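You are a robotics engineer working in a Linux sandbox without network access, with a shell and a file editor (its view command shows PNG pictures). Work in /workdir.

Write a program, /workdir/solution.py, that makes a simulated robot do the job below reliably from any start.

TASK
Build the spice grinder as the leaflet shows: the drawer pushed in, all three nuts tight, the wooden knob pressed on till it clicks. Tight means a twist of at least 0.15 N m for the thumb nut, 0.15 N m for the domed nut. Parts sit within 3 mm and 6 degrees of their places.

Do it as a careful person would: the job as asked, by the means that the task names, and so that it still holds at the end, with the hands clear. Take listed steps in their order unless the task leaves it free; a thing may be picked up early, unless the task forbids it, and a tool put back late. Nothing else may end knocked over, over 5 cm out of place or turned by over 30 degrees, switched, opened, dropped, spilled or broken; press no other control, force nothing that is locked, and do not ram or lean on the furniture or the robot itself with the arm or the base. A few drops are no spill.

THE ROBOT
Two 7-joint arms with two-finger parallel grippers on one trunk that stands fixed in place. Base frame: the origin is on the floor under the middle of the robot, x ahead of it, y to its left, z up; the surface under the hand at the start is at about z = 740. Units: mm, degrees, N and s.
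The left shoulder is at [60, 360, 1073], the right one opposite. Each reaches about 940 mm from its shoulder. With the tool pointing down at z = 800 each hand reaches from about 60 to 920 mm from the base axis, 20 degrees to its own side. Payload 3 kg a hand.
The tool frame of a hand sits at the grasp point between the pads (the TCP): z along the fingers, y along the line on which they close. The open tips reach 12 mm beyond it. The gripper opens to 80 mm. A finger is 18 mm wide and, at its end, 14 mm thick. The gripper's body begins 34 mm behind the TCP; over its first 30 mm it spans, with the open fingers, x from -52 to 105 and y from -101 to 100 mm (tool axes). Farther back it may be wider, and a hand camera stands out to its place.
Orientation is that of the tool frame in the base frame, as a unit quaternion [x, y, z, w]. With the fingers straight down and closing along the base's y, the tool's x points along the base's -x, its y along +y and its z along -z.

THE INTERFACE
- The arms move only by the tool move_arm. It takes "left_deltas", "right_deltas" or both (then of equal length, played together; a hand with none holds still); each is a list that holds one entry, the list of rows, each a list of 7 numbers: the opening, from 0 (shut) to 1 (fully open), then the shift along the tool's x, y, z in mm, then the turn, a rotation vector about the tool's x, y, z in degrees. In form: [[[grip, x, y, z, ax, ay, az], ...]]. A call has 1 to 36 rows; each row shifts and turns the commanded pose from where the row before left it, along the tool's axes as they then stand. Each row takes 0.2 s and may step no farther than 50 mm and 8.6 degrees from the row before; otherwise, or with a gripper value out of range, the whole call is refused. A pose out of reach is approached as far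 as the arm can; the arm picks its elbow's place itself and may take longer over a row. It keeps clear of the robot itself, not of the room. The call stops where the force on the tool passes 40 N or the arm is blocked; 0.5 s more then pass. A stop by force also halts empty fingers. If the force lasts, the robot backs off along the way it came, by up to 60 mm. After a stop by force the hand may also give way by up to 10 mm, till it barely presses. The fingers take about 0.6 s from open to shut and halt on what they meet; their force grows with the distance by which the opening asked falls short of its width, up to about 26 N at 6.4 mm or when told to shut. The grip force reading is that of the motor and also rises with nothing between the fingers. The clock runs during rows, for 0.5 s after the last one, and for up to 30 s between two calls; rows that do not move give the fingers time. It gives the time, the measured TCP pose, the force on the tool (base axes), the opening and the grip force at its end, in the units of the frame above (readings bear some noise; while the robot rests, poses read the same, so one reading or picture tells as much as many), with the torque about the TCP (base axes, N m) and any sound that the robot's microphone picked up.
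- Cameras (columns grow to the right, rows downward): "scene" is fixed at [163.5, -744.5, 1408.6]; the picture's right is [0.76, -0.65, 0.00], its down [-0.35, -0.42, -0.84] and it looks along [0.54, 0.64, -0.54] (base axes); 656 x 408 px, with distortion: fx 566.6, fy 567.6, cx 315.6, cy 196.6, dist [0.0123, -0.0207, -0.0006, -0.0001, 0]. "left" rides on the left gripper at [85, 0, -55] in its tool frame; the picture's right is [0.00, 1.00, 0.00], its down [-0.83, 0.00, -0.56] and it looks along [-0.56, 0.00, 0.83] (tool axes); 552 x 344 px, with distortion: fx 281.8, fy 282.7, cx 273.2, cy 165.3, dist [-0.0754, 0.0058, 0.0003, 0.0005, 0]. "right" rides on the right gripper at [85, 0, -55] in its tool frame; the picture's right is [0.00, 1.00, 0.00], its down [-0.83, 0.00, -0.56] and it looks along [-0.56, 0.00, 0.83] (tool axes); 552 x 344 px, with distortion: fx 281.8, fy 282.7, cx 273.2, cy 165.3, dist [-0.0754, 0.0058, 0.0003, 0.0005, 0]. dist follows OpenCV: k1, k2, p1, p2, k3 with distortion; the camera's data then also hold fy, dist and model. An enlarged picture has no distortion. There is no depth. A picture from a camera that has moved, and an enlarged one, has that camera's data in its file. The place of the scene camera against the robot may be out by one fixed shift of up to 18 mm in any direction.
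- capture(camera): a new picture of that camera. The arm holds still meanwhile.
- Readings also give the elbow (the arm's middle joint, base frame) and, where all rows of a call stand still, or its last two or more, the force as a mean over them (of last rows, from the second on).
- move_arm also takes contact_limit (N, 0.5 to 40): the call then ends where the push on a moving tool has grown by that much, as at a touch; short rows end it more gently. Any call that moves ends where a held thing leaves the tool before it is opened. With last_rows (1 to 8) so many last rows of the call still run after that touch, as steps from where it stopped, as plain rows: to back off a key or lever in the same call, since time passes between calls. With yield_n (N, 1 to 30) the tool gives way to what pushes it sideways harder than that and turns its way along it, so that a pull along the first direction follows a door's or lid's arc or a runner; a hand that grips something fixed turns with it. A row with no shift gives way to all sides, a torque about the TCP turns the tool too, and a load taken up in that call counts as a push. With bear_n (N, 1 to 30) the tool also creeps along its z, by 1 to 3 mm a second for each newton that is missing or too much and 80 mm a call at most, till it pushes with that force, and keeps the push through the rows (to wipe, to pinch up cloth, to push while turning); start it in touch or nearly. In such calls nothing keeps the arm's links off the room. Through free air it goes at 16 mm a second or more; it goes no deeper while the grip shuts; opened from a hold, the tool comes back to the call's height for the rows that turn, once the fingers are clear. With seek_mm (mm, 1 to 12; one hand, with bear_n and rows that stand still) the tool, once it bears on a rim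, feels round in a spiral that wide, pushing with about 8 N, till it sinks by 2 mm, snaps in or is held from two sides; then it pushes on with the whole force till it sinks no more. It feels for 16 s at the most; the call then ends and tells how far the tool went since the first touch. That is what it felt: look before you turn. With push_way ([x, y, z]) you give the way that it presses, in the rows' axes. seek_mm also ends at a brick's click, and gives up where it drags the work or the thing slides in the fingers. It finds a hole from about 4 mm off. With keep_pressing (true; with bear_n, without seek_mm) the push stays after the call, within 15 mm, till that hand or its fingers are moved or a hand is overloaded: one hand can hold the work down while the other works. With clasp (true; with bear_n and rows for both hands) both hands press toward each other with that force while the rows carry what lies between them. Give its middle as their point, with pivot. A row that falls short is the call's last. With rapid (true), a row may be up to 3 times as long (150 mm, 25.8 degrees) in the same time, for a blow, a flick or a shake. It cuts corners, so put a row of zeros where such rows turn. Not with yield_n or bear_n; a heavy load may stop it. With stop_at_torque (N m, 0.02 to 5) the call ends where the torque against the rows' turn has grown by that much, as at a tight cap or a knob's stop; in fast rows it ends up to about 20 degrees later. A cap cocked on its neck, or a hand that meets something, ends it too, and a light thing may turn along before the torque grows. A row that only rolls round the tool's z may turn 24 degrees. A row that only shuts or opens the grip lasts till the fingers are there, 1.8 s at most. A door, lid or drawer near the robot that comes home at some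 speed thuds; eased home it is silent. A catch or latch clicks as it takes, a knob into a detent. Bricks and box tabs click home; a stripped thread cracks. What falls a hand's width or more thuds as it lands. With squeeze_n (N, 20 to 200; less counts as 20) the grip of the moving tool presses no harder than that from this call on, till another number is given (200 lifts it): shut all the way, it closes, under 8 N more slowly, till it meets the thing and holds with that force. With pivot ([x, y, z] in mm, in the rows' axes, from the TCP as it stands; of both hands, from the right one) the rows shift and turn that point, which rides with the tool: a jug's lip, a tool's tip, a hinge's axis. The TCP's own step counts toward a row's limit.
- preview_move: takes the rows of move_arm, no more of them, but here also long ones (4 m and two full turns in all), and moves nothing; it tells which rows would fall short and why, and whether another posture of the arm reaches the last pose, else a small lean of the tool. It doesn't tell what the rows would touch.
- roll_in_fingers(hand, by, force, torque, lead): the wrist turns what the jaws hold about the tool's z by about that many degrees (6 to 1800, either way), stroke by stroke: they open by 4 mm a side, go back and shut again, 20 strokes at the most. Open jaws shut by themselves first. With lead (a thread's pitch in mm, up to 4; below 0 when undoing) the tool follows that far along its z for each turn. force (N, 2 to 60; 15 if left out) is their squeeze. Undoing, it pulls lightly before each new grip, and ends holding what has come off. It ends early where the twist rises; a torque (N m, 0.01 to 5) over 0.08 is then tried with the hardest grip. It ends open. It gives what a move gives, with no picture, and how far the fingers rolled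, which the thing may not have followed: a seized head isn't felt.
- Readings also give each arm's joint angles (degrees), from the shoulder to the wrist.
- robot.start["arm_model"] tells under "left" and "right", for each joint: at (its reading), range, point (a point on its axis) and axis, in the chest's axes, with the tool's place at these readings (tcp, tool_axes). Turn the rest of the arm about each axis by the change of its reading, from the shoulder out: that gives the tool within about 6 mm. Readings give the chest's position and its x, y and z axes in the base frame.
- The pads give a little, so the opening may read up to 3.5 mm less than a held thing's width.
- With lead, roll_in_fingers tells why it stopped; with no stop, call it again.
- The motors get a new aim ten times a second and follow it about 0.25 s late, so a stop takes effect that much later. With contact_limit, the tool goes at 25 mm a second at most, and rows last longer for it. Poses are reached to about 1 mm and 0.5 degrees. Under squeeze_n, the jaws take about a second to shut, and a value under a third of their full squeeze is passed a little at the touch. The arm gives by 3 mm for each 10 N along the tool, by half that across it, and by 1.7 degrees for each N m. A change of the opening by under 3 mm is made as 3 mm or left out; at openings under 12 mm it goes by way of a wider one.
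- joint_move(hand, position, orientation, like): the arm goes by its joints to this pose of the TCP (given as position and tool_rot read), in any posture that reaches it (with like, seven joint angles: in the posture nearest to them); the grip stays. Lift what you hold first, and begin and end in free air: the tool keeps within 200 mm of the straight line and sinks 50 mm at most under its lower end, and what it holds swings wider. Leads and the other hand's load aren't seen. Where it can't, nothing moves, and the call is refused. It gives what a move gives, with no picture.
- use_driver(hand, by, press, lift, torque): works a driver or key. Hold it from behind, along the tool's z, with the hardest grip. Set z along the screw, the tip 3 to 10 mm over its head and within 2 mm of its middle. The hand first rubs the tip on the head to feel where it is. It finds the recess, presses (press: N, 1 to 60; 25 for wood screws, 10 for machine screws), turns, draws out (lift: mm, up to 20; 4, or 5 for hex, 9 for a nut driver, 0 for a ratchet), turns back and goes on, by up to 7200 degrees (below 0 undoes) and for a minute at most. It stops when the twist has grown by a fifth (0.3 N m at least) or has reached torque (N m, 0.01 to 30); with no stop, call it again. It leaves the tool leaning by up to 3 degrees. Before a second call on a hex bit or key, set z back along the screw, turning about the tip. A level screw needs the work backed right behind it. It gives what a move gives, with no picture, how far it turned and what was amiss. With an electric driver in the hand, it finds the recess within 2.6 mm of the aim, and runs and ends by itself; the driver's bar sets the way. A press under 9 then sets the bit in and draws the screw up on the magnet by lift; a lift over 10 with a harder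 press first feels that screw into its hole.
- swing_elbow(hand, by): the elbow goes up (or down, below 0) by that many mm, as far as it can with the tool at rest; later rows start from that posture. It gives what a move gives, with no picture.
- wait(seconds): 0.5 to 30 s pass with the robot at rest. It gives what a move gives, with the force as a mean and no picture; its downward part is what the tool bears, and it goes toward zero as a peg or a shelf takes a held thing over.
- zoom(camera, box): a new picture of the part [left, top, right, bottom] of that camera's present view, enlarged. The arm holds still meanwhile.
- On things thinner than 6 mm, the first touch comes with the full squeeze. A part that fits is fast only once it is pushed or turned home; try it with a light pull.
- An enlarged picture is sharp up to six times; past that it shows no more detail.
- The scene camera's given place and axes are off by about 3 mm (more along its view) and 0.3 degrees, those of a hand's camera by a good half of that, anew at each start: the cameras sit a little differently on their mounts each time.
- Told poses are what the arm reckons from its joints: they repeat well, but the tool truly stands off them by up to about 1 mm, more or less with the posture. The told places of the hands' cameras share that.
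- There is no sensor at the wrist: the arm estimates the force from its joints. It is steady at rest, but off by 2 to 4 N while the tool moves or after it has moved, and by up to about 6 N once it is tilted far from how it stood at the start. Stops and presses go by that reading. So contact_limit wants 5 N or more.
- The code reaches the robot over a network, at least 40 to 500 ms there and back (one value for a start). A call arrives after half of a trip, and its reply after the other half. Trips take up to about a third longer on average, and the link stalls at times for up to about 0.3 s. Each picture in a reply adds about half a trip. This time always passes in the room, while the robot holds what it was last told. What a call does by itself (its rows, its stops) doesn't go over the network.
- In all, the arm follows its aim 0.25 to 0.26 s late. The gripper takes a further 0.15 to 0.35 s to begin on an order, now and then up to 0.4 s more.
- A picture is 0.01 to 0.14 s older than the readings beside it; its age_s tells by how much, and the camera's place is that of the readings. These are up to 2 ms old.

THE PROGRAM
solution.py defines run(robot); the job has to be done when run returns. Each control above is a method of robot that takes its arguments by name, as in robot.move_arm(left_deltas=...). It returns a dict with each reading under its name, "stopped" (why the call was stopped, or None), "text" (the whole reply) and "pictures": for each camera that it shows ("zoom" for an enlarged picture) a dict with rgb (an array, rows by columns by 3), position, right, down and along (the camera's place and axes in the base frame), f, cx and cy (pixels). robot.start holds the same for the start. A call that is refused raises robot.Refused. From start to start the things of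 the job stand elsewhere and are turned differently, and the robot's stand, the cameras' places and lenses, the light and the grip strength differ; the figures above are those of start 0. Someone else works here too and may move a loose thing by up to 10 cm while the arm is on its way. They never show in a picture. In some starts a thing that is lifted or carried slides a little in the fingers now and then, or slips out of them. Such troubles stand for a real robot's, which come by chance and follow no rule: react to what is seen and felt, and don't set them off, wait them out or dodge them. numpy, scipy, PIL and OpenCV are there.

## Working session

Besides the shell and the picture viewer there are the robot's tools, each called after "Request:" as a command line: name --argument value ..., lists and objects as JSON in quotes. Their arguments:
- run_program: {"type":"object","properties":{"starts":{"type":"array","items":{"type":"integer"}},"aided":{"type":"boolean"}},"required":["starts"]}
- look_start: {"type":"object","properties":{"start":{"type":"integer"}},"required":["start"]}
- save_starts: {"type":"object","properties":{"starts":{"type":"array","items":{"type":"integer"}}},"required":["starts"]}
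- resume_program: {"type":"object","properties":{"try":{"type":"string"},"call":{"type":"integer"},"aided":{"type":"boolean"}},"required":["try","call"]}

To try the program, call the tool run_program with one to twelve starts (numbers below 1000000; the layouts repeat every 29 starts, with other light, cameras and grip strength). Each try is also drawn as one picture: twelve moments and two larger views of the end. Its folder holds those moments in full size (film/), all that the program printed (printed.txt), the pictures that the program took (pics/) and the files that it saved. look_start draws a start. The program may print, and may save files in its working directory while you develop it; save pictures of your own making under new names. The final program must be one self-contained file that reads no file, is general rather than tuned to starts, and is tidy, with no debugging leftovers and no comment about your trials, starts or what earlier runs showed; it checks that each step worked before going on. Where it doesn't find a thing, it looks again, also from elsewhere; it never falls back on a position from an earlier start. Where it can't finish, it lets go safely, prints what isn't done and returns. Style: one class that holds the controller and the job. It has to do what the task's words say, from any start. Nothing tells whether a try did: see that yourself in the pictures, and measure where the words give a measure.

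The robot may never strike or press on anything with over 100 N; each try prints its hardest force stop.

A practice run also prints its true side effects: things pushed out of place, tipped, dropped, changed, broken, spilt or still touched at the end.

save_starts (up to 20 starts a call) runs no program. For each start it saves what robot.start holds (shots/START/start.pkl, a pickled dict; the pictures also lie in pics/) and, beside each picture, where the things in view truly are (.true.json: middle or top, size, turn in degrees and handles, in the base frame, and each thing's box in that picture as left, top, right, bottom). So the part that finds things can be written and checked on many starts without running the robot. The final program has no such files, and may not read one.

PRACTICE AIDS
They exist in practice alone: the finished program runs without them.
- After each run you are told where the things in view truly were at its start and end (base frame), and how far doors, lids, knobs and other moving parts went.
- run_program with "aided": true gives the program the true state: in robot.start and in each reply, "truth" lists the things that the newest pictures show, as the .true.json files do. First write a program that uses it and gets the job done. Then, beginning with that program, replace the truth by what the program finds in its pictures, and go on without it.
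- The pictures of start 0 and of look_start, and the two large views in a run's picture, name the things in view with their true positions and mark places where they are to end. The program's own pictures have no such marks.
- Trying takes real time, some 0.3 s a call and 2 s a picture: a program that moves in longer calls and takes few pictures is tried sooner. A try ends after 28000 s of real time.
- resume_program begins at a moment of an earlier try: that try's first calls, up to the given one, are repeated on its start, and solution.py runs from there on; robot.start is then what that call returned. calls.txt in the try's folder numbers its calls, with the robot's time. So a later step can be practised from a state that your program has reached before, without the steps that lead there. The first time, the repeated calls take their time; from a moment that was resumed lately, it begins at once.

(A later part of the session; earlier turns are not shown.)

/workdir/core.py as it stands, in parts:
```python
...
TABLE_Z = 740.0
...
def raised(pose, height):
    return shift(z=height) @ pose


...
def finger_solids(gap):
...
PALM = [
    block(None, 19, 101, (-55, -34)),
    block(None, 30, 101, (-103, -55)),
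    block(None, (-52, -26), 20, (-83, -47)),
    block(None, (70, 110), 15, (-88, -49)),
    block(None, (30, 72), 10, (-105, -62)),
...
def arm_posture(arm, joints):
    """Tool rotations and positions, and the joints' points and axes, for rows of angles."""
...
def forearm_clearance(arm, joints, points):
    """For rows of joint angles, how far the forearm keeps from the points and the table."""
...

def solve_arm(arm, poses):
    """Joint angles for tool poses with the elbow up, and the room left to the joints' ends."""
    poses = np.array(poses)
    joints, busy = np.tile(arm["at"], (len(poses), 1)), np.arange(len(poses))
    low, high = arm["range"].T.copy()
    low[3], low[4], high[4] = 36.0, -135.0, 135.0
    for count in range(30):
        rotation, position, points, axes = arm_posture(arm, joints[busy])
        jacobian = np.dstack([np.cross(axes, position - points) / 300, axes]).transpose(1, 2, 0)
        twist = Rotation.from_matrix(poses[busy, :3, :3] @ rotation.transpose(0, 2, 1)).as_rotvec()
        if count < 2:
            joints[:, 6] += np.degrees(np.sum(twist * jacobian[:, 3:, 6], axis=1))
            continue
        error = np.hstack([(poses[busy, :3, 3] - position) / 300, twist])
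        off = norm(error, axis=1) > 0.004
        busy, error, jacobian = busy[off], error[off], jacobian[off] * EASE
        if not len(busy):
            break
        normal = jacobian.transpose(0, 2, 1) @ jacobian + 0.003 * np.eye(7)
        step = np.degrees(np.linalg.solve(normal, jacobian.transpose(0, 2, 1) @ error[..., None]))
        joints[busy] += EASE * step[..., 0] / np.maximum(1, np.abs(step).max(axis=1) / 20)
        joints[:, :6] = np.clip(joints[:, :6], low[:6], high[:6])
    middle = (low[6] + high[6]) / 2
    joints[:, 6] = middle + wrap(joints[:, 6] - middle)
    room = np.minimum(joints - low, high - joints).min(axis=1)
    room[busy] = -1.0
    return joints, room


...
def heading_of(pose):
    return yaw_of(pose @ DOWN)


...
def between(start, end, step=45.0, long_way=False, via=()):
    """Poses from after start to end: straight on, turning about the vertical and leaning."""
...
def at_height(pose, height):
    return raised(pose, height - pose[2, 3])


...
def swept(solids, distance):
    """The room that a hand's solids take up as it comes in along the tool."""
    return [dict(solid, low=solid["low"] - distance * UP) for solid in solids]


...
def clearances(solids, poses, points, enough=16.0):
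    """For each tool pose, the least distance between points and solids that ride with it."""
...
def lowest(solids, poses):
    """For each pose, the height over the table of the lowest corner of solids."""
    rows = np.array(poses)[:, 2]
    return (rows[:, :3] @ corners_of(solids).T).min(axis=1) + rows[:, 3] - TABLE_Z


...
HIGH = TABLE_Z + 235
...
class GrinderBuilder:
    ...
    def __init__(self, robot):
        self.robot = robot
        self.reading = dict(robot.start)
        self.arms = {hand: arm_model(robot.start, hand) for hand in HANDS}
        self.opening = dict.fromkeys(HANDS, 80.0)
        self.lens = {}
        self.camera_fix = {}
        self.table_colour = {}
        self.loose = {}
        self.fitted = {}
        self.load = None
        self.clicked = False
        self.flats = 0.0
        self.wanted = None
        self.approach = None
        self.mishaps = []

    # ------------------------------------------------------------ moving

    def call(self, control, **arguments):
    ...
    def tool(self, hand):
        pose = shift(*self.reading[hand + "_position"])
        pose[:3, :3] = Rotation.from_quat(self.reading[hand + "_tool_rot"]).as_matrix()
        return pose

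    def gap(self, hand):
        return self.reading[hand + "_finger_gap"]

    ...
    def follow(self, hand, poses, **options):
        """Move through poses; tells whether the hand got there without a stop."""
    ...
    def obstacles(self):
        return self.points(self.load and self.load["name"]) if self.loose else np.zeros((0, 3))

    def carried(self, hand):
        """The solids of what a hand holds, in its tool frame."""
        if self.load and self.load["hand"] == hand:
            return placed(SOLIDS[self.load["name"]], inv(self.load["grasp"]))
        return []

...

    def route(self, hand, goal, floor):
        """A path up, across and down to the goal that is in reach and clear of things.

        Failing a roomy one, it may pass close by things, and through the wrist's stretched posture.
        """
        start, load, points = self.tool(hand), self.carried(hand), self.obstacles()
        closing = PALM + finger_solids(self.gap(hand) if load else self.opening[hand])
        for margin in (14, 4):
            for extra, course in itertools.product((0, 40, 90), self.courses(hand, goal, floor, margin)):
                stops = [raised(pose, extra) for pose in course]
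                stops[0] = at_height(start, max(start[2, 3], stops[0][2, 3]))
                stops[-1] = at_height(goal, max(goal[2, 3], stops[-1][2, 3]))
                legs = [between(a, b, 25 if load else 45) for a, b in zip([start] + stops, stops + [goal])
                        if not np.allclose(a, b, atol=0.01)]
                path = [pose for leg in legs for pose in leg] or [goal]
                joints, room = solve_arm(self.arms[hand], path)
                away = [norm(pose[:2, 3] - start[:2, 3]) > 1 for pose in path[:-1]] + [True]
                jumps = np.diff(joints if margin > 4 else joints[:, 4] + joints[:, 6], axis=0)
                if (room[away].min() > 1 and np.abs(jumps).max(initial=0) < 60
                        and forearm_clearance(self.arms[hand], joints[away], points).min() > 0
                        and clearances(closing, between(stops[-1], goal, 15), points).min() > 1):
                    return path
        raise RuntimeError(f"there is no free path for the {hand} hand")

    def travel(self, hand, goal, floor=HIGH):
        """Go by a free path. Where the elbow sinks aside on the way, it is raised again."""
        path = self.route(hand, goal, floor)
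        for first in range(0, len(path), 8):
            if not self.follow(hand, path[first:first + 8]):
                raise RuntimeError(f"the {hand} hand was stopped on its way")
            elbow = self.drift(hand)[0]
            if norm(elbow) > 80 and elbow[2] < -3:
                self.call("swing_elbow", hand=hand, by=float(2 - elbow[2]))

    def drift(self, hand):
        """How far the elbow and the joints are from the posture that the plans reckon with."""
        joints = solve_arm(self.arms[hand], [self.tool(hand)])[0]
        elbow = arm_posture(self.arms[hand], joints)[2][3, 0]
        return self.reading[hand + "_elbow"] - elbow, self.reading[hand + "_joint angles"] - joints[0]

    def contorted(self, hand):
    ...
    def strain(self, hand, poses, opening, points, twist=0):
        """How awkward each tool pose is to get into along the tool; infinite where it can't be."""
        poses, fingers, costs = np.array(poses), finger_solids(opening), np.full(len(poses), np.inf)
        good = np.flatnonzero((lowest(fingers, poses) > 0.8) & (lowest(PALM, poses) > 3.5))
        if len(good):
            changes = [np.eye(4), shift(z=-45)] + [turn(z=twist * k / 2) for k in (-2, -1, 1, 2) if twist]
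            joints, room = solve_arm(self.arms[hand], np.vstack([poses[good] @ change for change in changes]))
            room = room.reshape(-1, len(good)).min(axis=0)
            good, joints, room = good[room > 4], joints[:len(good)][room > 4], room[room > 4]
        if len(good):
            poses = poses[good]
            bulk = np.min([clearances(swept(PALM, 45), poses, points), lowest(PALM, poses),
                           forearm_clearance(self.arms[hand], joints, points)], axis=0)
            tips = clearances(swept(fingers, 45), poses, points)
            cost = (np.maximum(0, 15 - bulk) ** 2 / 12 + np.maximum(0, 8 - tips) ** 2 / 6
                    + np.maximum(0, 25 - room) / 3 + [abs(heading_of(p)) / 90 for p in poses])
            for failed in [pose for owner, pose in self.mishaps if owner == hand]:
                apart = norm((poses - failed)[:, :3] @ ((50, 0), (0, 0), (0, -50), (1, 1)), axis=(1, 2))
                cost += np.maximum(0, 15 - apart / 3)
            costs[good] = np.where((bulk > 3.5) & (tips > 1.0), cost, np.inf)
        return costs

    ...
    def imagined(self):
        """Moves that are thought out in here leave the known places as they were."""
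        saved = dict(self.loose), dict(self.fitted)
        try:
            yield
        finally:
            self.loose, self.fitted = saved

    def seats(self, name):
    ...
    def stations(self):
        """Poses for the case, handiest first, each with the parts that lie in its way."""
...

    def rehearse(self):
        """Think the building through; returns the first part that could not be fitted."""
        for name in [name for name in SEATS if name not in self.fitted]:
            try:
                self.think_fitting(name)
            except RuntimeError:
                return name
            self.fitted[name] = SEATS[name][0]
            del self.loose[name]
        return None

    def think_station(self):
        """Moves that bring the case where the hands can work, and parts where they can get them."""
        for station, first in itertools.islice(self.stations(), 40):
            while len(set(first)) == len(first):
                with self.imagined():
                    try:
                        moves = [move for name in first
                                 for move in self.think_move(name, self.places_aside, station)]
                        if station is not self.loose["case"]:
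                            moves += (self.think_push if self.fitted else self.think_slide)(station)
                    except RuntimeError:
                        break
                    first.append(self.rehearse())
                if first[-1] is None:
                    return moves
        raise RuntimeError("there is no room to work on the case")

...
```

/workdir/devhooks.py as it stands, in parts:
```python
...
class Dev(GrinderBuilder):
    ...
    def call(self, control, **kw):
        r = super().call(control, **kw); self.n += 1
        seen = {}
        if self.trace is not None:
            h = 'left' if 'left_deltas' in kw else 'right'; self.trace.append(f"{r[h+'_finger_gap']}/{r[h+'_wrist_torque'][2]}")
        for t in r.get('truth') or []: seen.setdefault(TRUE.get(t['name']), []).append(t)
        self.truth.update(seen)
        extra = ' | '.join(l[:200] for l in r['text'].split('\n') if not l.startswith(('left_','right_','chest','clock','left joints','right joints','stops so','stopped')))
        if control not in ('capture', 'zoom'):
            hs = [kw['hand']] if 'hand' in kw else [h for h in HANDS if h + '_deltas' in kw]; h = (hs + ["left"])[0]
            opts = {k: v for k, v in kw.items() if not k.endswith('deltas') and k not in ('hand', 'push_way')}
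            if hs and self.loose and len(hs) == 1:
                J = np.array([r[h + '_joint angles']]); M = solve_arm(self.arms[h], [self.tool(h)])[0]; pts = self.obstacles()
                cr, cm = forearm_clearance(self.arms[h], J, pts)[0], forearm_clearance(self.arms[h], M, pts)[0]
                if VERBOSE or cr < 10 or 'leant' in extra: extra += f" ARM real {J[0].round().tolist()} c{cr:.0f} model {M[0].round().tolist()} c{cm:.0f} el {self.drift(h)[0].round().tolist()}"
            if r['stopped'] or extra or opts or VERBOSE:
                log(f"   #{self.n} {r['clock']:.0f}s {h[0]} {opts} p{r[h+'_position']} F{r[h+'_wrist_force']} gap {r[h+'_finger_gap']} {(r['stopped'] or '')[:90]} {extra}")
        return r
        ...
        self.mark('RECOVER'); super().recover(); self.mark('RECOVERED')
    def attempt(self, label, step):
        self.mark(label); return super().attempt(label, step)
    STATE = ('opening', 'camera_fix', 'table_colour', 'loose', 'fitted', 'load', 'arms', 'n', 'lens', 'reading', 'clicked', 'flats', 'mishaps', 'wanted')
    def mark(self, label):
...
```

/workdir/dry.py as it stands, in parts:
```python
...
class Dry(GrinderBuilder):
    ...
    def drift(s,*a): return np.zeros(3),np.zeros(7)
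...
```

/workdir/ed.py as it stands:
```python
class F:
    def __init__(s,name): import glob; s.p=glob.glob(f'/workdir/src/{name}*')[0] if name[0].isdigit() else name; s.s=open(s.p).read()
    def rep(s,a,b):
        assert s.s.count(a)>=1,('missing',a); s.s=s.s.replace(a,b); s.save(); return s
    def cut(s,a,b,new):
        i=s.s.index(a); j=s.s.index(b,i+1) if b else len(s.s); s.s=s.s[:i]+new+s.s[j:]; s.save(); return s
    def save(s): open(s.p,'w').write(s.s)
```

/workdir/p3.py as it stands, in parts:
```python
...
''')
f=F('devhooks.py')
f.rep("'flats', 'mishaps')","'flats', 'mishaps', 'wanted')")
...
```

```bash
cd /workdir && cat dry.py; echo ------; cat dry2.py; echo -----; cat dv.py; echo ----; cat au.py; cat lg.sh; cat build.py; grep -n "forearm_clearance" src/*; sed -n 735,742p src/70_job.py
```

```text
# dry run of the planning on true layouts, with a perfect kinematic robot
from dv import *
import traceback
class R:
    class Refused(Exception): pass
class Dry(GrinderBuilder):
    def __init__(s,start,T):
        r=R(); r.start=pickle.load(open(f'/workdir/shots/{start%20}/start.pkl','rb')); super().__init__(r); s.T=T; s.notes=[]; s.want=None; s.calls=0
        s.reading['text']='click'
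    clicked=property(lambda s:True,lambda s,v:None)
    def call(s,control,**kw):
        s.calls+=1
        if control=='move_arm':
            for h in HANDS:
                if h+'_deltas' in kw:
                    P=s.tool(h)
                    assert 1<=len(kw[h+'_deltas'][0])<=36
                    for g,*d in kw[h+'_deltas'][0]:
                        assert norm(d[:3])<=50 and (norm(d[3:])<=8.6 or norm(d[3:5])<1e-6 and abs(d[5])<24) and 0<=g<=1,(g,d)
                        P=P@shift(*d[:3])@turn(*d[3:])
                    s.reading[h+'_position']=P[:3,3]; s.reading[h+'_tool_rot']=Rotation.from_matrix(P[:3,:3]).as_quat()
                    s.reading[h+'_finger_gap']=g*80 or (s.want if s.want and h==s.hand else 15)
            return dict(stopped=None,text='click')
        return {'stopped':None if kw['by']==1800 and 0 else 'twist','fingers rolled':10,'text':''}
    def look(s,*a): return None
    def measure(s,name,*a,**k):
        if name in s.fitted and name=="bridge": return s.loose["case"]@SEATS[name][0]
        if name in s.fitted and name=='drawer' and s.fitted[name][1,3]>-35: return s.loose['case']@SEATS[name][0]
        return s.pose_of(name)
    def check_neighbours(s,*a): pass
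    def find_crank(s,*a):
        if 'knob' in s.fitted: s.fitted['knob']=s.seats('knob')[0]
        return True
    def inspect(s,*a): return True
    def drift(s,*a): return np.zeros(3),np.zeros(7)
    def unwind(s,*a): pass
    def survey(s): s.loose.update({} if s.loose else s.T)
    def pick(s,name,hand,way):
        s.want,s.hand=way['width'],hand; h,lean=heading_and_lean(s.loose[name]@way['taken'])
        s.notes.append(f"{name.replace('thumb ','')}:{hand[0]}"+(f"{lean[:2].round().astype(int).tolist()}" if norm(lean)>2 and name!='hopper' else '')); super().pick(name,hand,way)
    def put_down(s,goal): s.notes[-1]+=f">{goal[:2,3].round().astype(int).tolist()}"+(f"@{yaw_of(goal):.0f}" if not is_round(s.load['name']) else f"t{tilt_of(goal):.0f}"*bool(is_tipped(goal))); super().put_down(goal)
    def slide_case(s,goal): s.notes[-1]+=f">{goal[:2,3].round().astype(int).tolist()}@{yaw_of(goal):.0f}"; super().slide_case(goal)
    def push_case(s,hand,push,goal):
        s.notes.append(f"PUSH:{hand[0]}{round(tilt_of(push))}>{goal[:2,3].round().astype(int).tolist()}"); super().push_case(hand,push,goal)
    def move(s,hand,pose,**k):
        if s.load and s.load['name']=='knob' and k.get('contact_limit')==6 and pose[2,3]>900: super().move(hand,raised(pose,8),**k); return False
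        return super().move(hand,pose,**k)
    def drag(s,name,hand,touch,way):
        s.notes.append(f"DRAG:{hand[0]}{round(180-tilt_of(touch))}>{way[:2].round().astype(int).tolist()}"); super().drag(name,hand,touch,way)
    def wring(s,*a): return True
    def tighten_domed_nut(s): s.want=None; super().tighten_domed_nut()
def dry(st,T):
    b=Dry(st,T); t=time.time(); res='OK'
    for label,step in b.steps():
        try: step()
        except RuntimeError as e: res=f'FAIL {label}: {e}'; break
    print(st,res,f'{time.time()-t:.0f}s',b.calls,' '.join(n for n in b.notes if '>' in n or VERB),flush=True); return b
VERB=bool(os.environ.get('VERB'))
if __name__=='__main__':
    for st in map(int,sys.argv[1:]): dry(st,truth(st))
------
from dry import *
import copy
def trial(st,seed):
    rng=np.random.default_rng(seed*100+st); b=Dry(st,truth(st)); tot=bad=0
    for label,step in b.steps():
        if label in SEATS:
            for kind in ('moved','dropped'):
                c=copy.copy(b); c.__dict__={k:(copy.deepcopy(v) if k!='robot' else v) for k,v in b.__dict__.items()}; c.notes=[]
                P=c.loose[label]; pts=c.points(label)
                for _ in range(200):
                    a=rng.uniform(0,360)
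                    if kind=='moved': Q=shift(*carry(turn(z=a),(rng.uniform(60,100),0,0)))@P; Q=grounded(label,raised(Q,-10)) if label=='bridge' else Q
                    else:
                        f=rng.uniform(0,1)**2; mid=c.loose['case'][:2,3]*(1-f)+P[:2,3]*f+rng.normal(0,50,2)
                        tl=rng.choice(list(TILTS[label])[:3]) if is_round(label) else 0
                        Q=on_table(*mid,a)@(resting(label,tl) if is_round(label) else np.eye(4))
                    own=carry(Q,cloud(label))
                    if 370<own[:,0].min() and own[:,0].max()<930 and np.abs(own[:,1]).max()<560 and cKDTree(pts[pts[:,2]<TABLE_Z+100,:2]).query(own[:,:2])[0].min()>5: break
                else: continue
                c.loose[label]=Q; t=time.time(); tot+=1
                try: c.make_ready(label); res='ok'
                except RuntimeError as e: res='FAIL '+str(e); bad+=1; pickle.dump((st,label,Q,dict(b.loose),dict(b.fitted)),open(f'/tmp/fail_{st}_{seed}_{label[:6].strip()}_{kind}.pkl','wb'))
                if res!='ok' or any('PUSH' in n or 'case' in n for n in c.notes):
                    print(' ',st,label,kind,Q[:2,3].round(),f"t{tilt_of(Q):.0f} case",b.loose['case'][:2,3].round(),round(yaw_of(b.loose['case'])),res,f'{time.time()-t:.0f}s',*[n for n in c.notes if 'PUSH' in n or 'case' in n],flush=True)
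        step()
    print(st,'bad',bad,'of',tot,flush=True)
for st in sys.argv[2:]: trial(int(st),int(sys.argv[1]))
-----
import json,glob,os,sys,time,pickle
sys.path.insert(0,'/workdir')
import build
_t=build.text()
if open('/workdir/core.py').read()!=_t: open('/workdir/core.py','w').write(_t)
from core import *
from PIL import Image
np.set_printoptions(precision=2,suppress=True,linewidth=160)
def loadview(path,gap=80):
    d=json.load(open(path[:-4]+'.json'))
    cam=np.eye(4); M=np.array([d['right'],d['down'],d['along']]).T; u,_,vt=np.linalg.svd(M); cam[:3,:3]=u@vt; cam[:3,3]=d['position']
    v=dict(rgb=np.array(Image.open(path).convert('RGB')),camera=cam,fx=d['f'],fy=d.get('fy',d['f']),cx=d['cx'],cy=d['cy'],dist=d.get('dist',[0]*5),path=path)
    v['tool']=cam@inv(MOUNT); v['hands']=placed(finger_solids(gap),v['tool'])
    return v
MOUNT=np.eye(4); MOUNT[:3,:3]=np.array([[0,1,0],[-0.827,0,-0.5623],[-0.5623,0,0.827]]).T; MOUNT[:3,3]=85,0,-55
NAMES={'spice grinder case':'case','grinder drawer':'drawer','grinding ring':'ring','cone shaft':'shaft','copper hopper':'hopper','iron bridge':'bridge','white bushing':'bushing','notched collar':'collar','red crank':'crank','domed nut':'domed nut','wooden knob':'knob','grinder parts rest':'rest','leaflet':'leaflet'}
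def truepose(t):
    tl=t['tilt']; c=t['centre']
    if t['name']=='red crank' and tl: R=turn(z=t['yaw'])@turn(y=tl)
    elif t['name']=='wooden knob' and tl>45: R=turn(z=t['yaw']-180)@turn(y=tl)
    else: R=turn(z=t['yaw'])
    P=shift(*c)@R@shift(z=-t['size'][2]/2)
    if tl==0 and t['foot_top_z'][0] in (740,750): P[2,3]=t['foot_top_z'][0]
    return P@shift(-44) if t['name']=='red crank' else P
def truth(start):
    f=glob.glob(f'/workdir/runs/01[23]_start{start}/truth.json')[0]; T=json.load(open(f)); out={}
    for n,l in T.items():
        if n=='thumb nut':
            for k,t in zip(('first','second'),l): out[k+' thumb nut']=truepose(t)
        else: out[NAMES[n]]=truepose(l[0])
    return out
def survey(start):
    d=glob.glob(f'/workdir/runs/01[23]_start{start}')[0]
    return [loadview(f) for f in sorted(glob.glob(d+'/pics/*.png')) if '/000_' not in f]
def draw(view,solids,others=(),scale=2,img=None,col=(255,0,255)):
    if img is None: img=cv2.resize(view['rgb'],None,fx=scale,fy=scale,interpolation=cv2.INTER_CUBIC)
    p,t,w=visible_edges(solids,view,list(others))
    for (u,v),k in zip(project(view,p)[0],w):
        cv2.circle(img,(int(round(((u+.5)*scale-.5)*4)),int(round(((v+.5)*scale-.5)*4))),4,col if k==1 else (0,255,255),-1,shift=2)
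    return img
def sheet(imgs,out='/workdir/m1.png',cols=3):
    h=max(i.shape[0] for i in imgs); w=max(i.shape[1] for i in imgs); rows=(len(imgs)+cols-1)//cols
    M=np.zeros((h*rows,w*cols,3),np.uint8)
    for k,i in enumerate(imgs): M[k//cols*h:k//cols*h+i.shape[0],k%cols*w:k%cols*w+i.shape[1]]=i
    Image.fromarray(M).save(out)
def centred(name,pose,place):
    points=carry(pose,cloud(name))[:,:2]
    return shift(*place[:2]-(points.min(axis=0)+points.max(axis=0))/2)@pose
def show(P): return f"{P[:3,3].round(2)} yaw {yaw_of(P):.2f} tilt {tilt_of(P):.2f}"
def calibrated(start):
    V=survey(start)
    for h in (0,1):
        P,q=fit_pose(OPEN_PADS,np.eye(4),[dict(v,camera=MOUNT,hands=[]) for v in V[h::2]],[],(3,3,3,.01,.01,.01),9)
        for v in V[h::2]: v['camera']=v['tool']@inv(P)@MOUNT; v['hand']=HANDS[h]
    return V
def ready(start):
    V=calibrated(start)
    for h in (0,1):
        t=table_colour(V[h::2])
        for v in V[h::2]: v['table']=t
    return V
def offline(run,n,start=1):
    st=pickle.load(open(f'/workdir/shots/{start}/start.pkl','rb'))
    class R: pass
    r=R(); r.start=st
    b=GrinderBuilder(r); b.__dict__.update(pickle.load(open(sorted(glob.glob(f'/workdir/runs/{run}*/state{n:04}.pkl'),key=len)[0],'rb'))); return b
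----
import sys,glob,re,json
for d in sorted(glob.glob(f'/workdir/runs/{sys.argv[1]}*'),key=lambda s:int(s.split('start')[1])):
    L=open(d+'/log.txt').read(); a=[l for l in L.split('\n') if l.startswith('AUDIT')]
    out=[]
    if a:
        for it in a[-1][6:].split('; '):
            m=re.match(r'(\w+) +\[(.*)\] t(\d+)(?: y(-?\d+))?',it); e=eval('['+m[2]+']'); n=(e[0]**2+e[1]**2+e[2]**2)**.5
            if n>2.4 or int(m[3])>1 or (m[4] and abs(int(m[4]))>1): out.append(it)
    ends=re.findall(r'== (end)? ?.*?\(call (\d+), (\d+) s, real (\d+)',L)[-1]
    print(d.split('/')[-1],ends,'|',' / '.join(l[3:70] for l in L.split('\n') if l.startswith('!!')),'|',*out,'| leant',L.count('leant on'),'ARM',L.count('ARM real'),'push',L.count('\n push '),'drag',L.count('\n drag '))
# usage: lg.sh run 'from label'
sed -n "/== $2/,\$p" runs/$1*/log.txt | grep -v "see #[0-9]* case: OK" | sed 's/moved(tool)/mv/; s/true-err/err/; s/stopped in row/stop row/; s/the force on the tool changed by as much as was asked.*/contact/; s/  */ /g' | cut -c1-${3:-170}
import glob,sys
def text(dev=False):
    s='\n'.join(open(f).read().rstrip('\n')+'\n' for f in sorted(glob.glob('/workdir/src/*.py')))
    return s
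if __name__=='__main__':
    s=text()
    open('/workdir/core.py','w').write(s)
    extra=''.join('\n\n'+open(f).read() for f in sys.argv[1:] if f!='core')
    if sys.argv[1:]!=['core']: open('/workdir/solution.py','w').write(s+extra)
src/50_arm.py:32:def forearm_clearance(arm, joints, points):
src/60_robot.py:192:                        and forearm_clearance(self.arms[hand], joints[away], points).min() > 0
src/60_robot.py:262:                           forearm_clearance(self.arms[hand], joints, points)], axis=0)
        fork = shift(z=SEATS["crank"][0][2, 3] - self.fitted["crank"][2, 3]) @ CRANK_FORK
        self.close_in(*self.reach_for("crank", [fork], 40, [holder]))
        self.set_opening(holder, 20)
        self.tighten("domed nut", [turner])
        self.fitted["crank"] = SEATS["crank"][0] @ turn(z=yaw_of(self.fitted["crank"]))
        self.stand_by(turner)
        self.set_opening(holder, 40)
        self.withdraw(holder, 60)
```

```bash
cd /workdir && sh lg.sh 066_start88 "bushing" 230 | head -50
```

```text
== bushing (call 358, 769 s, real 835)
 pick bushing left at [835. 12. 763.] heading -60 lean [ 0. -30. 0.]
 see #368 bushing: OK q0.81 c0.84 [835.74 11.8 740.38] y0.00 t0.08 mv [-0.42 0.82 -0.21] [ 0.02 -0.07 -0.01] err [ 0.74 -0.19 0.88] yaw -68.0 tilt 0
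 #370 790s l {'contact_limit': 10} p[835.4, 12.6, 764.1] F[-0.8, 0.0, -0.7] gap 42.8 
 gap 24.8
 put down [739.97 139.95 740. ] y60.00 t0.00
 #375 799s l {} p[795.5, 145.0, 790.7] F[0.7, 0.6, -1.2] gap 24.8 stop row 7 (left hand): the arm was blocked (forearm on something outside); the comm the left forearm leant on something, up to 30 N ARM real [29.0, 55.0, -12.0, 91
!! bushing: the left hand was stopped on its way
== RECOVER (call 375, 799 s, real 855)
 #376 800s l {} p[795.5, 145.6, 800.6] F[0.3, 1.8, -0.5] gap 24.8 ARM real [30.0, 53.0, -12.0, 92.0, 28.0, 6.0, -12.0] c-5 model [13.0, 52.0, 1.0, 92.0, -27.0, 5.0, 30.0] c23 el [-21.0, -65.0, -5.0]
 put down [739.97 139.95 740. ] y60.00 t0.00
 #377 801s l {} p[787.1, 147.2, 798.9] F[0.7, 1.8, -0.3] gap 24.8 stop row 4 (left hand): the arm was blocked (forearm on something outside); the comm the left forearm leant on something, up to 43 N | hardest press of base, trunk 
!! bushing: the left hand was stopped on its way
== RECOVER (call 377, 801 s, real 857)
 #378 802s l {} p[787.6, 148.1, 808.7] F[0.7, 1.1, 0.4] gap 24.8 hardest press of base, trunk or arm so far: 41 N ARM real [33.0, 52.0, -15.0, 95.0, 29.0, 4.0, -8.0] c-3 model [14.0, 50.0, -1.0, 95.0, -35.0, 5.0, 42.0] c37 el [-25
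 put down [739.97 139.95 740. ] y60.00 t0.00
 #379 804s l {} p[782.5, 148.0, 800.3] F[-0.1, -0.1, -1.2] gap 24.8 stop row 3 (left hand): the arm was blocked (forearm on something outside); the comm the left forearm leant on something, up to 23 N | hardest press of base, trun
!! bushing: the left hand was stopped on its way
== RECOVER (call 379, 804 s, real 860)
 #380 805s l {} p[782.3, 148.3, 810.6] F[-0.2, -0.5, -2.1] gap 24.8 hardest press of base, trunk or arm so far: 41 N ARM real [34.0, 51.0, -16.0, 96.0, 30.0, 4.0, -7.0] c-2 model [14.0, 49.0, -1.0, 96.0, -37.0, 4.0, 45.0] c127 el 
 put down [739.97 139.95 740. ] y60.00 t0.00
 #381 806s l {} p[780.5, 147.1, 804.3] F[-0.1, 0.6, -0.1] gap 24.8 stop row 3 (left hand): the arm was blocked (forearm on something outside); the comm the left forearm leant on something, up to 38 N | hardest press of base, trunk
!! bushing: the left hand was stopped on its way
== RECOVER (call 381, 806 s, real 862)
 #382 808s l {} p[780.3, 148.0, 813.1] F[-0.1, 1.7, -2.2] gap 24.8 the left forearm leant on something, up to 6 N | hardest press of base, trunk or arm so far: 41 N ARM real [35.0, 51.0, -17.0, 97.0, 30.0, 3.0, -5.0] c-3 model [15
 put down [739.97 139.95 740. ] y60.00 t0.00
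 #383 809s l {} p[776.5, 146.7, 805.0] F[-0.2, 1.1, -0.3] gap 24.8 stop row 3 (left hand): the arm was blocked (forearm on something outside); the comm the left forearm leant on something, up to 27 N | hardest press of base, trunk
!! bushing: the left hand was stopped on its way
== RECOVER (call 383, 809 s, real 865)
 #384 810s l {} p[776.6, 146.2, 814.9] F[-0.7, -0.6, -1.7] gap 24.8 hardest press of base, trunk or arm so far: 41 N ARM real [36.0, 50.0, -18.0, 98.0, 30.0, 3.0, -4.0] c-2 model [15.0, 48.0, -2.0, 96.0, -44.0, 5.0, 53.0] c131 el 
 put down [739.97 139.95 740. ] y60.00 t0.00
 #385 811s l {} p[772.1, 145.9, 807.3] F[0.2, 0.4, -1.9] gap 24.8 stop row 3 (left hand): the arm was blocked (forearm on something outside); the comm the left forearm leant on something, up to 35 N | hardest press of base, trunk 
!! bushing: the left hand was stopped on its way
== RECOVER (call 385, 811 s, real 868)
 #386 812s l {} p[772.6, 146.4, 816.6] F[0.5, -0.8, -0.6] gap 24.8 hardest press of base, trunk or arm so far: 41 N ARM real [38.0, 50.0, -19.0, 99.0, 30.0, 2.0, -2.0] c-3 model [15.0, 47.0, -2.0, 97.0, -49.0, 5.0, 60.0] c133 el [
 put down [739.97 139.95 740. ] y60.00 t0.00
 #387 814s l {} p[767.7, 146.2, 806.8] F[-0.3, 0.9, -1.3] gap 24.8 stop row 3 (left hand): the arm was blocked (forearm on something outside); the comm the left forearm leant on something, up to 19 N | hardest press of base, trunk
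!! bushing: the left hand was stopped on its way
== RECOVER (call 387, 814 s, real 871)
 #388 815s l {} p[767.5, 145.7, 817.3] F[0.5, 0.3, -1.5] gap 24.8 hardest press of base, trunk or arm so far: 41 N ARM real [39.0, 50.0, -20.0, 100.0, 30.0, 2.0, -1.0] c-0 model [15.0, 46.0, -2.0, 98.0, -50.0, 6.0, 61.0] c136 el [
 put down [739.97 139.95 740. ] y60.00 t0.00
 #389 816s l {} p[766.2, 145.1, 808.7] F[0.2, -0.8, -1.1] gap 24.8 stop row 3 (left hand): the arm was blocked (forearm on something outside); the comm the left forearm leant on something, up to 39 N | hardest press of base, trunk
!! bushing: the left hand was stopped on its way
AUDIT drawe [0.5, -1.0, -1.0] t0 y1; ring [1.2, -0.8, -0.5] t0; shaft [2.2, -0.6, -0.5] t1; hoppe [0.2, -1.0, 0.0] t0; bridg [0.0, 0.0, 0.0] t0; bushi [-156.0, 163.2, -79.5] t3; colla [345.7, 239.4, -141.5] t0; crank [254.5, 78.4,
```

```bash
cd /workdir && cat > /tmp/e.py <<'EOF'
from ed import F
F('50').cut('def forearm_clearance','def solve_arm','''def forearm_clearance(arm, joints, points):
    """For rows of joint angles, how far the forearm keeps from the points, and from the table.

    It is broad across the wrist's hinge, which may stand any way while the wrist is stretched.
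    """
    _, _, places, axes = arm_posture(arm, joints)
    elbow, wrist = places[3], places[4]
    across = np.where(np.abs(joints[:, 5:6]) < 15, np.cross(axes[4], axes[5]), 0)
    balls = np.array([wrist + share * (elbow - wrist) + 65 * side for share in (0, 0.15, 0.3, 0.5, 0.7)
                      for side in (0, axes[5], -axes[5], across, -across)])
    gaps = cKDTree(points[points[:, 2] > TABLE_Z + 30]).query(balls, distance_upper_bound=110)[0]
    return np.minimum(gaps.min(axis=0), 110) - 62, balls[..., 2].min(axis=0) - TABLE_Z - 62


''')
f=F('60')
f.cut('    def route(self','    def drift(self','''    def route(self, hand, goal, floor):
        """A path up, across and down to the goal that is in reach and clear of things.

        Failing a roomy one, it may pass close by things, and through the wrist's stretched posture.
        """
        start, load, points = self.tool(hand), self.carried(hand), self.obstacles()
        closing = PALM + finger_solids(self.gap(hand) if load else self.opening[hand])
        for roomy in (True, False):
            courses = self.courses(hand, goal, floor, 14 if roomy else 4)
            for extra, course in itertools.product((0, 40, 90), courses):
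                stops = [raised(pose, extra + self.headroom * roomy) for pose in course]
                stops[0] = at_height(start, max(start[2, 3], stops[0][2, 3]))
                stops[-1] = at_height(goal, max(goal[2, 3], stops[-1][2, 3]))
                legs = [between(a, b, 25 if load else 45) for a, b in zip([start] + stops, stops + [goal])
                        if not np.allclose(a, b, atol=0.01)]
                path = [pose for leg in legs for pose in leg] or [goal]
                if (self.arm_follows(hand, np.array([start, *path]), points, roomy)
                        and clearances(closing, between(stops[-1], goal, 15), points).min() > 1):
                    return path
        raise RuntimeError(f"there is no free path for the {hand} hand")

    def arm_follows(self, hand, path, points, roomy):
        """Whether an arm can follow a path from its first pose, and keep its forearm off things."""
        joints, room = solve_arm(self.arms[hand], path)
        away = norm(path[:, :2, 3] - path[0, :2, 3], axis=1) > 1
        away[-1] = True
        jumps = np.diff(joints[1:] if roomy else joints[1:, 4] + joints[1:, 6], axis=0)
        if room[away].min() <= 1 or np.abs(jumps).max(initial=0) >= 60:
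            return False
        things, table = forearm_clearance(self.arms[hand], joints, points)
        wanted = np.min([things[end] + 0.3 * norm(path[:, :2, 3] - path[end, :2, 3], axis=1)
                         for end in (0, -1)], axis=0)
        return np.minimum(things - roomy * np.clip(wanted - 4, 0, 40), table)[away].min() > 0

    def travel(self, hand, goal, floor=HIGH):
        """Go by a free path. Where the elbow sinks aside on the way, it is raised again."""
        path = self.route(hand, goal, floor)
        for first in range(0, len(path), 8):
            if not self.follow(hand, path[first:first + 8]):
                self.headroom += 50
                raise RuntimeError(f"the {hand} hand was stopped on its way")
            elbow = self.drift(hand)[0]
            if norm(elbow) > 80 and elbow[2] < -3:
                self.call("swing_elbow", hand=hand, by=float(2 - elbow[2]))

''')
f.rep('''            bulk = np.min([clearances(swept(PALM, 45), poses, points), lowest(PALM, poses),
                           forearm_clearance(self.arms[hand], joints, points)], axis=0)
''','''            things, table = forearm_clearance(self.arms[hand], joints, points)
            bulk = np.min([clearances(swept(PALM, 45), poses, points), lowest(PALM, poses),
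                           things - self.reserve, table], axis=0)
''').rep('''                    + np.maximum(0, 25 - room) / 3 + [abs(heading_of(p)) / 90 for p in poses])
''','''                    + np.maximum(0, 25 - room) / 3 + np.maximum(0, 45 - things) / 8
                    + [abs(heading_of(p)) / 90 for p in poses])
''').rep('''        self.mishaps = []
''','''        self.mishaps = []
        self.headroom = 0
        self.reserve = 0
''')
f=F('70')
f.rep('''        saved = dict(self.loose), dict(self.fitted)
        try:
            yield
        finally:
            self.loose, self.fitted = saved
''','''        saved = dict(self.loose), dict(self.fitted), self.reserve
        try:
            yield
        finally:
            self.loose, self.fitted, self.reserve = saved
''').rep('''    def rehearse(self):
        """Think the building through; returns the first part that could not be fitted."""
''','''    def rehearse(self, reserve):
        """Think the building through; returns the first part that could not be fitted.

        The forearms are to keep some reserve from things meanwhile.
        """
        self.reserve = reserve
''').rep('''        for station, first in itertools.islice(self.stations(), 40):
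            while''','''        stations = list(itertools.islice(self.stations(), 40))
        for reserve, (station, first) in [*zip([25] * 12, stations), *zip([0] * 40, stations)]:
            first = list(first)
            while''').rep('first.append(self.rehearse())','first.append(self.rehearse(reserve))')
f.rep('''    def attempt(self, label, step):
''','''    def attempt(self, label, step):
        self.headroom = 0
''')
F('devhooks.py').rep("cr, cm = forearm_clearance(self.arms[h], J, pts)[0], forearm_clearance(self.arms[h], M, pts)[0]","cr, cm = np.min(forearm_clearance(self.arms[h], J, pts)), np.min(forearm_clearance(self.arms[h], M, pts))")
EOF
python -c "import dv" && (OMP_NUM_THREADS=1 python dry.py 0 1 2 3 4 5 6 7 8 9 > d1_old.txt & OMP_NUM_THREADS=1 python dry.py 10 11 12 13 14 15 16 17 18 19 > d2_old.txt; wait); cat d1_old.txt d2_old.txt; python /tmp/e.py 2>&1 || PYTHONPATH=. python /tmp/e.py
```

```text
0 OK 14s 347 domed nut:l[0, -10]>[440, -160] case:l>[680, 20]@-150 crank:r[0, 10]>[496, -260]@0 collar:r>[520, -100] knob:r[0, -20]>[440, -40]
1 OK 32s 386 domed nut:l>[440, -100] ring:l>[440, -240] case:l>[580, 20]@-105 bushing:l[0, 40]>[740, 140] knob:r>[476, -169]t80 knob:r[0, 50]>[480, -160]
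2 OK 14s 365 domed nut:r>[500, -100] drawer:l[0, 20]>[461, 301]@-45 knob:r[0, -20]>[596, -149]t80 knob:r[0, -20]>[540, -120]
3 OK 12s 352 case:r>[700, -20]@-150 ring:l[0, 10]>[640, 160] second nut:r[0, -10]>[480, 80] knob:r[0, 50]>[580, -300]
4 OK 8s 333 drawer:l>[481, 359]@-135 case:l[0, -20]>[680, 60]@-90 knob:r[0, 50]>[460, -200]
5 OK 11s 333 drawer:l>[741, 180]@-75 case:l>[560, 100]@-60 bridge:r[-6, 10]>[520, -320]@0 knob:r[0, -20]>[600, -220]
6 OK 13s 376 collar:r>[500, -100] case:l>[560, 60]@-120 drawer:l[0, -20]>[441, -300]@-105 domed nut:r[0, -10]>[720, 0] knob:r[0, -20]>[660, -320]
7 OK 23s 429 bushing:l[0, -10]>[540, 0] domed nut:l[0, -10]>[460, 40] case:l>[680, 100]@15 drawer:l>[441, -120]@-105 shaft:l[0, -30]>[740, 280] first nut:r>[540, 220] crank:l[0, -10]>[484, 180]@180 knob:r[0, -20]>[560, -60]
8 OK 13s 348 drawer:l>[441, 160]@-75 case:l>[620, 60]@-45 ring:l[0, -10]>[740, 380] domed nut:r[0, 40]>[660, -120] knob:r[0, -20]>[540, -180]
9 OK 10s 364 drawer:r>[521, -440]@-105 case:l[18, -10]>[620, 40]@-45 domed nut:r[0, -10]>[740, -140] knob:r[0, -20]>[460, -300]
10 OK 14s 364 case:r>[620, 0]@-45 drawer:l[0, 10]>[481, 220]@-75 ring:r[0, -10]>[440, -60] knob:r[0, -20]>[580, -280]
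11 OK 16s 371 bushing:l[0, -10]>[460, -60] second nut:l>[480, 240] case:l>[620, 40]@-120 bridge:r[-12, 10]>[740, -420]@0 domed nut:r[0, -10]>[520, -100] knob:r[0, -20]>[440, -180]
12 OK 20s 387 drawer:r>[501, -361]@-135 case:l>[620, 40]@-135 ring:l[0, -20]>[740, 200] crank:r>[529, -269]@-45 knob:r[0, 20]>[498, -120]t80 knob:l[0, -20]>[440, -20]
13 OK 13s 340 case:r>[620, -40]@-165 ring:r[0, 50]>[520, 120] knob:r[0, -20]>[740, -180]
14 OK 9s 340 second nut:l>[480, -40] case:l>[680, 20]@-120 knob:r[0, -20]>[600, -180]
15 OK 25s 383 case:l>[700, 80]@-135 drawer:l[0, 10]>[481, 440]@-75 ring:l[0, -20]>[560, 220] bridge:r[-6, 10]>[740, -340]@0 crank:l[0, 10]>[771, 351]@-135 knob:r[0, -20]>[680, -200]
16 OK 33s 360 case:l>[640, 80]@-150 ring:l[0, -10]>[740, 320] crank:r[-5, 40]>[644, -240]@180 knob:r>[638, -140]t80 knob:r[0, -20]>[580, -140]
17 OK 34s 383 collar:r[0, -10]>[460, 40] case:l>[700, 20]@-150 second nut:r>[440, 140] crank:l[-5, 40]>[709, 291]@-45 knob:r>[496, -69]t80 knob:l[0, -20]>[480, 0]
18 OK 12s 344 case:l>[580, 60]@-105 bushing:l[0, 40]>[740, 180] knob:r[0, -20]>[480, -140]
19 OK 13s 329 case:r>[640, 20]@-150 ring:r[0, 30]>[560, -180] knob:r[0, 50]>[580, -280]
```

```bash
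cd /workdir && grep -n "headroom\|reserve" src/* && python -c "import dv" && (OMP_NUM_THREADS=1 python dry.py 0 1 2 3 4 5 6 7 8 9 > d1.txt & OMP_NUM_THREADS=1 python dry.py 10 11 12 13 14 15 16 17 18 19 > d2.txt; wait); cat d1.txt d2.txt
```

```text
src/60_robot.py:51:        self.headroom = 0
src/60_robot.py:52:        self.reserve = 0
src/60_robot.py:185:                stops = [raised(pose, extra + self.headroom * roomy) for pose in course]
src/60_robot.py:214:                self.headroom += 50
src/60_robot.py:276:                           things - self.reserve, table], axis=0)
src/70_job.py:148:        saved = dict(self.loose), dict(self.fitted), self.reserve
src/70_job.py:152:            self.loose, self.fitted, self.reserve = saved
src/70_job.py:357:    def rehearse(self, reserve):
src/70_job.py:360:        The forearms are to keep some reserve from things meanwhile.
src/70_job.py:362:        self.reserve = reserve
src/70_job.py:375:        for reserve, (station, first) in [*zip([25] * 12, stations), *zip([0] * 40, stations)]:
src/70_job.py:386:                    first.append(self.rehearse(reserve))
src/70_job.py:869:        self.headroom = 0
0 OK 16s 347 domed nut:l[0, -10]>[440, -160] case:l>[680, 20]@-150 crank:r[0, 10]>[496, -260]@0 collar:r>[520, -100] knob:r[0, -20]>[440, -40]
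1 OK 41s 398 bridge:r[0, 10]>[460, -440]@180 domed nut:l>[460, 100] case:r>[620, 0]@180 second nut:r[0, -10]>[440, -60] bushing:l[0, 40]>[740, 160] knob:r>[476, -169]t80 knob:r[0, 50]>[480, -160]
2 OK 17s 366 domed nut:r>[500, -100] drawer:l[0, 20]>[461, 301]@-45 knob:r[0, -20]>[596, -149]t80 knob:r[0, -20]>[540, -120]
3 OK 15s 352 case:r>[700, -20]@-150 ring:l[0, 10]>[640, 160] second nut:r[0, -10]>[480, 80] knob:r[0, 50]>[580, -300]
4 OK 11s 333 drawer:l>[481, 359]@-135 case:l[0, -20]>[680, 60]@-90 knob:r[0, 50]>[460, -200]
5 OK 15s 333 drawer:l>[741, 180]@-75 case:l>[560, 100]@-60 bridge:r[-6, 10]>[520, -320]@0 knob:r[0, -20]>[600, -220]
6 OK 17s 380 collar:r>[500, -100] case:l>[560, 60]@-120 drawer:l[0, -20]>[441, -300]@-105 domed nut:r[0, -20]>[720, 0] knob:r[0, -20]>[660, -320]
7 OK 26s 429 bushing:l[0, -10]>[540, 0] domed nut:l[0, -10]>[460, 40] case:l>[680, 100]@15 drawer:l>[441, -120]@-105 shaft:l[0, -30]>[740, 280] first nut:r>[540, 220] crank:l[0, -10]>[484, 180]@180 knob:r[0, -20]>[560, -60]
8 OK 14s 349 drawer:l>[441, 160]@-75 case:l>[620, 60]@-45 ring:l[0, -10]>[740, 380] domed nut:r[0, 40]>[660, -120] knob:r[0, -20]>[540, -180]
9 OK 12s 364 drawer:r>[521, -440]@-105 case:l[18, -10]>[620, 40]@-45 domed nut:r[0, -10]>[740, -140] knob:r[0, -20]>[460, -300]
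10 OK 16s 363 case:r>[620, 0]@-45 drawer:l[0, 10]>[481, 220]@-75 ring:r[0, -10]>[440, -60] knob:r[0, -20]>[580, -280]
11 OK 17s 372 bushing:l[0, -10]>[460, -60] second nut:l>[480, 240] case:l>[620, 40]@-120 bridge:r[-12, 10]>[740, -420]@0 domed nut:r[0, -10]>[520, -100] knob:r[0, -20]>[440, -180]
12 OK 24s 387 drawer:r>[501, -361]@-135 case:l>[620, 40]@-135 ring:l[0, -20]>[740, 200] crank:r>[529, -269]@-45 knob:r[0, 20]>[498, -120]t80 knob:l[0, -20]>[440, -20]
13 OK 42s 364 drawer:l>[741, 420]@-105 case:r>[620, 0]@180 ring:r[0, 50]>[440, 40] knob:r[0, -20]>[740, -180]
14 OK 13s 340 second nut:l>[480, -40] case:l>[680, 20]@-120 knob:r[0, -20]>[600, -180]
15 OK 30s 380 case:l>[700, 80]@-135 drawer:l[0, 10]>[481, 440]@-75 ring:l[0, -20]>[560, 220] bridge:r[-6, 10]>[740, -340]@0 crank:l[0, -20]>[784, 320]@180 knob:r[0, -20]>[680, -200]
16 OK 37s 360 case:l>[640, 80]@-150 ring:l[0, -10]>[740, 320] crank:r[-5, 40]>[644, -240]@180 knob:r>[638, -140]t80 knob:r[0, -20]>[580, -140]
17 OK 37s 383 collar:r[0, -10]>[460, 40] case:l>[700, 20]@-150 second nut:r>[440, 140] crank:l[-5, 40]>[709, 291]@-45 knob:r>[496, -69]t80 knob:l[0, -20]>[480, 0]
18 OK 13s 350 bushing:l[0, 30]>[680, 200] case:l>[580, 60]@-105 knob:r[0, -20]>[480, -140]
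19 OK 16s 330 case:r>[640, 40]@-135 ring:r[0, 30]>[560, -180] knob:r[0, 50]>[580, -280]
```

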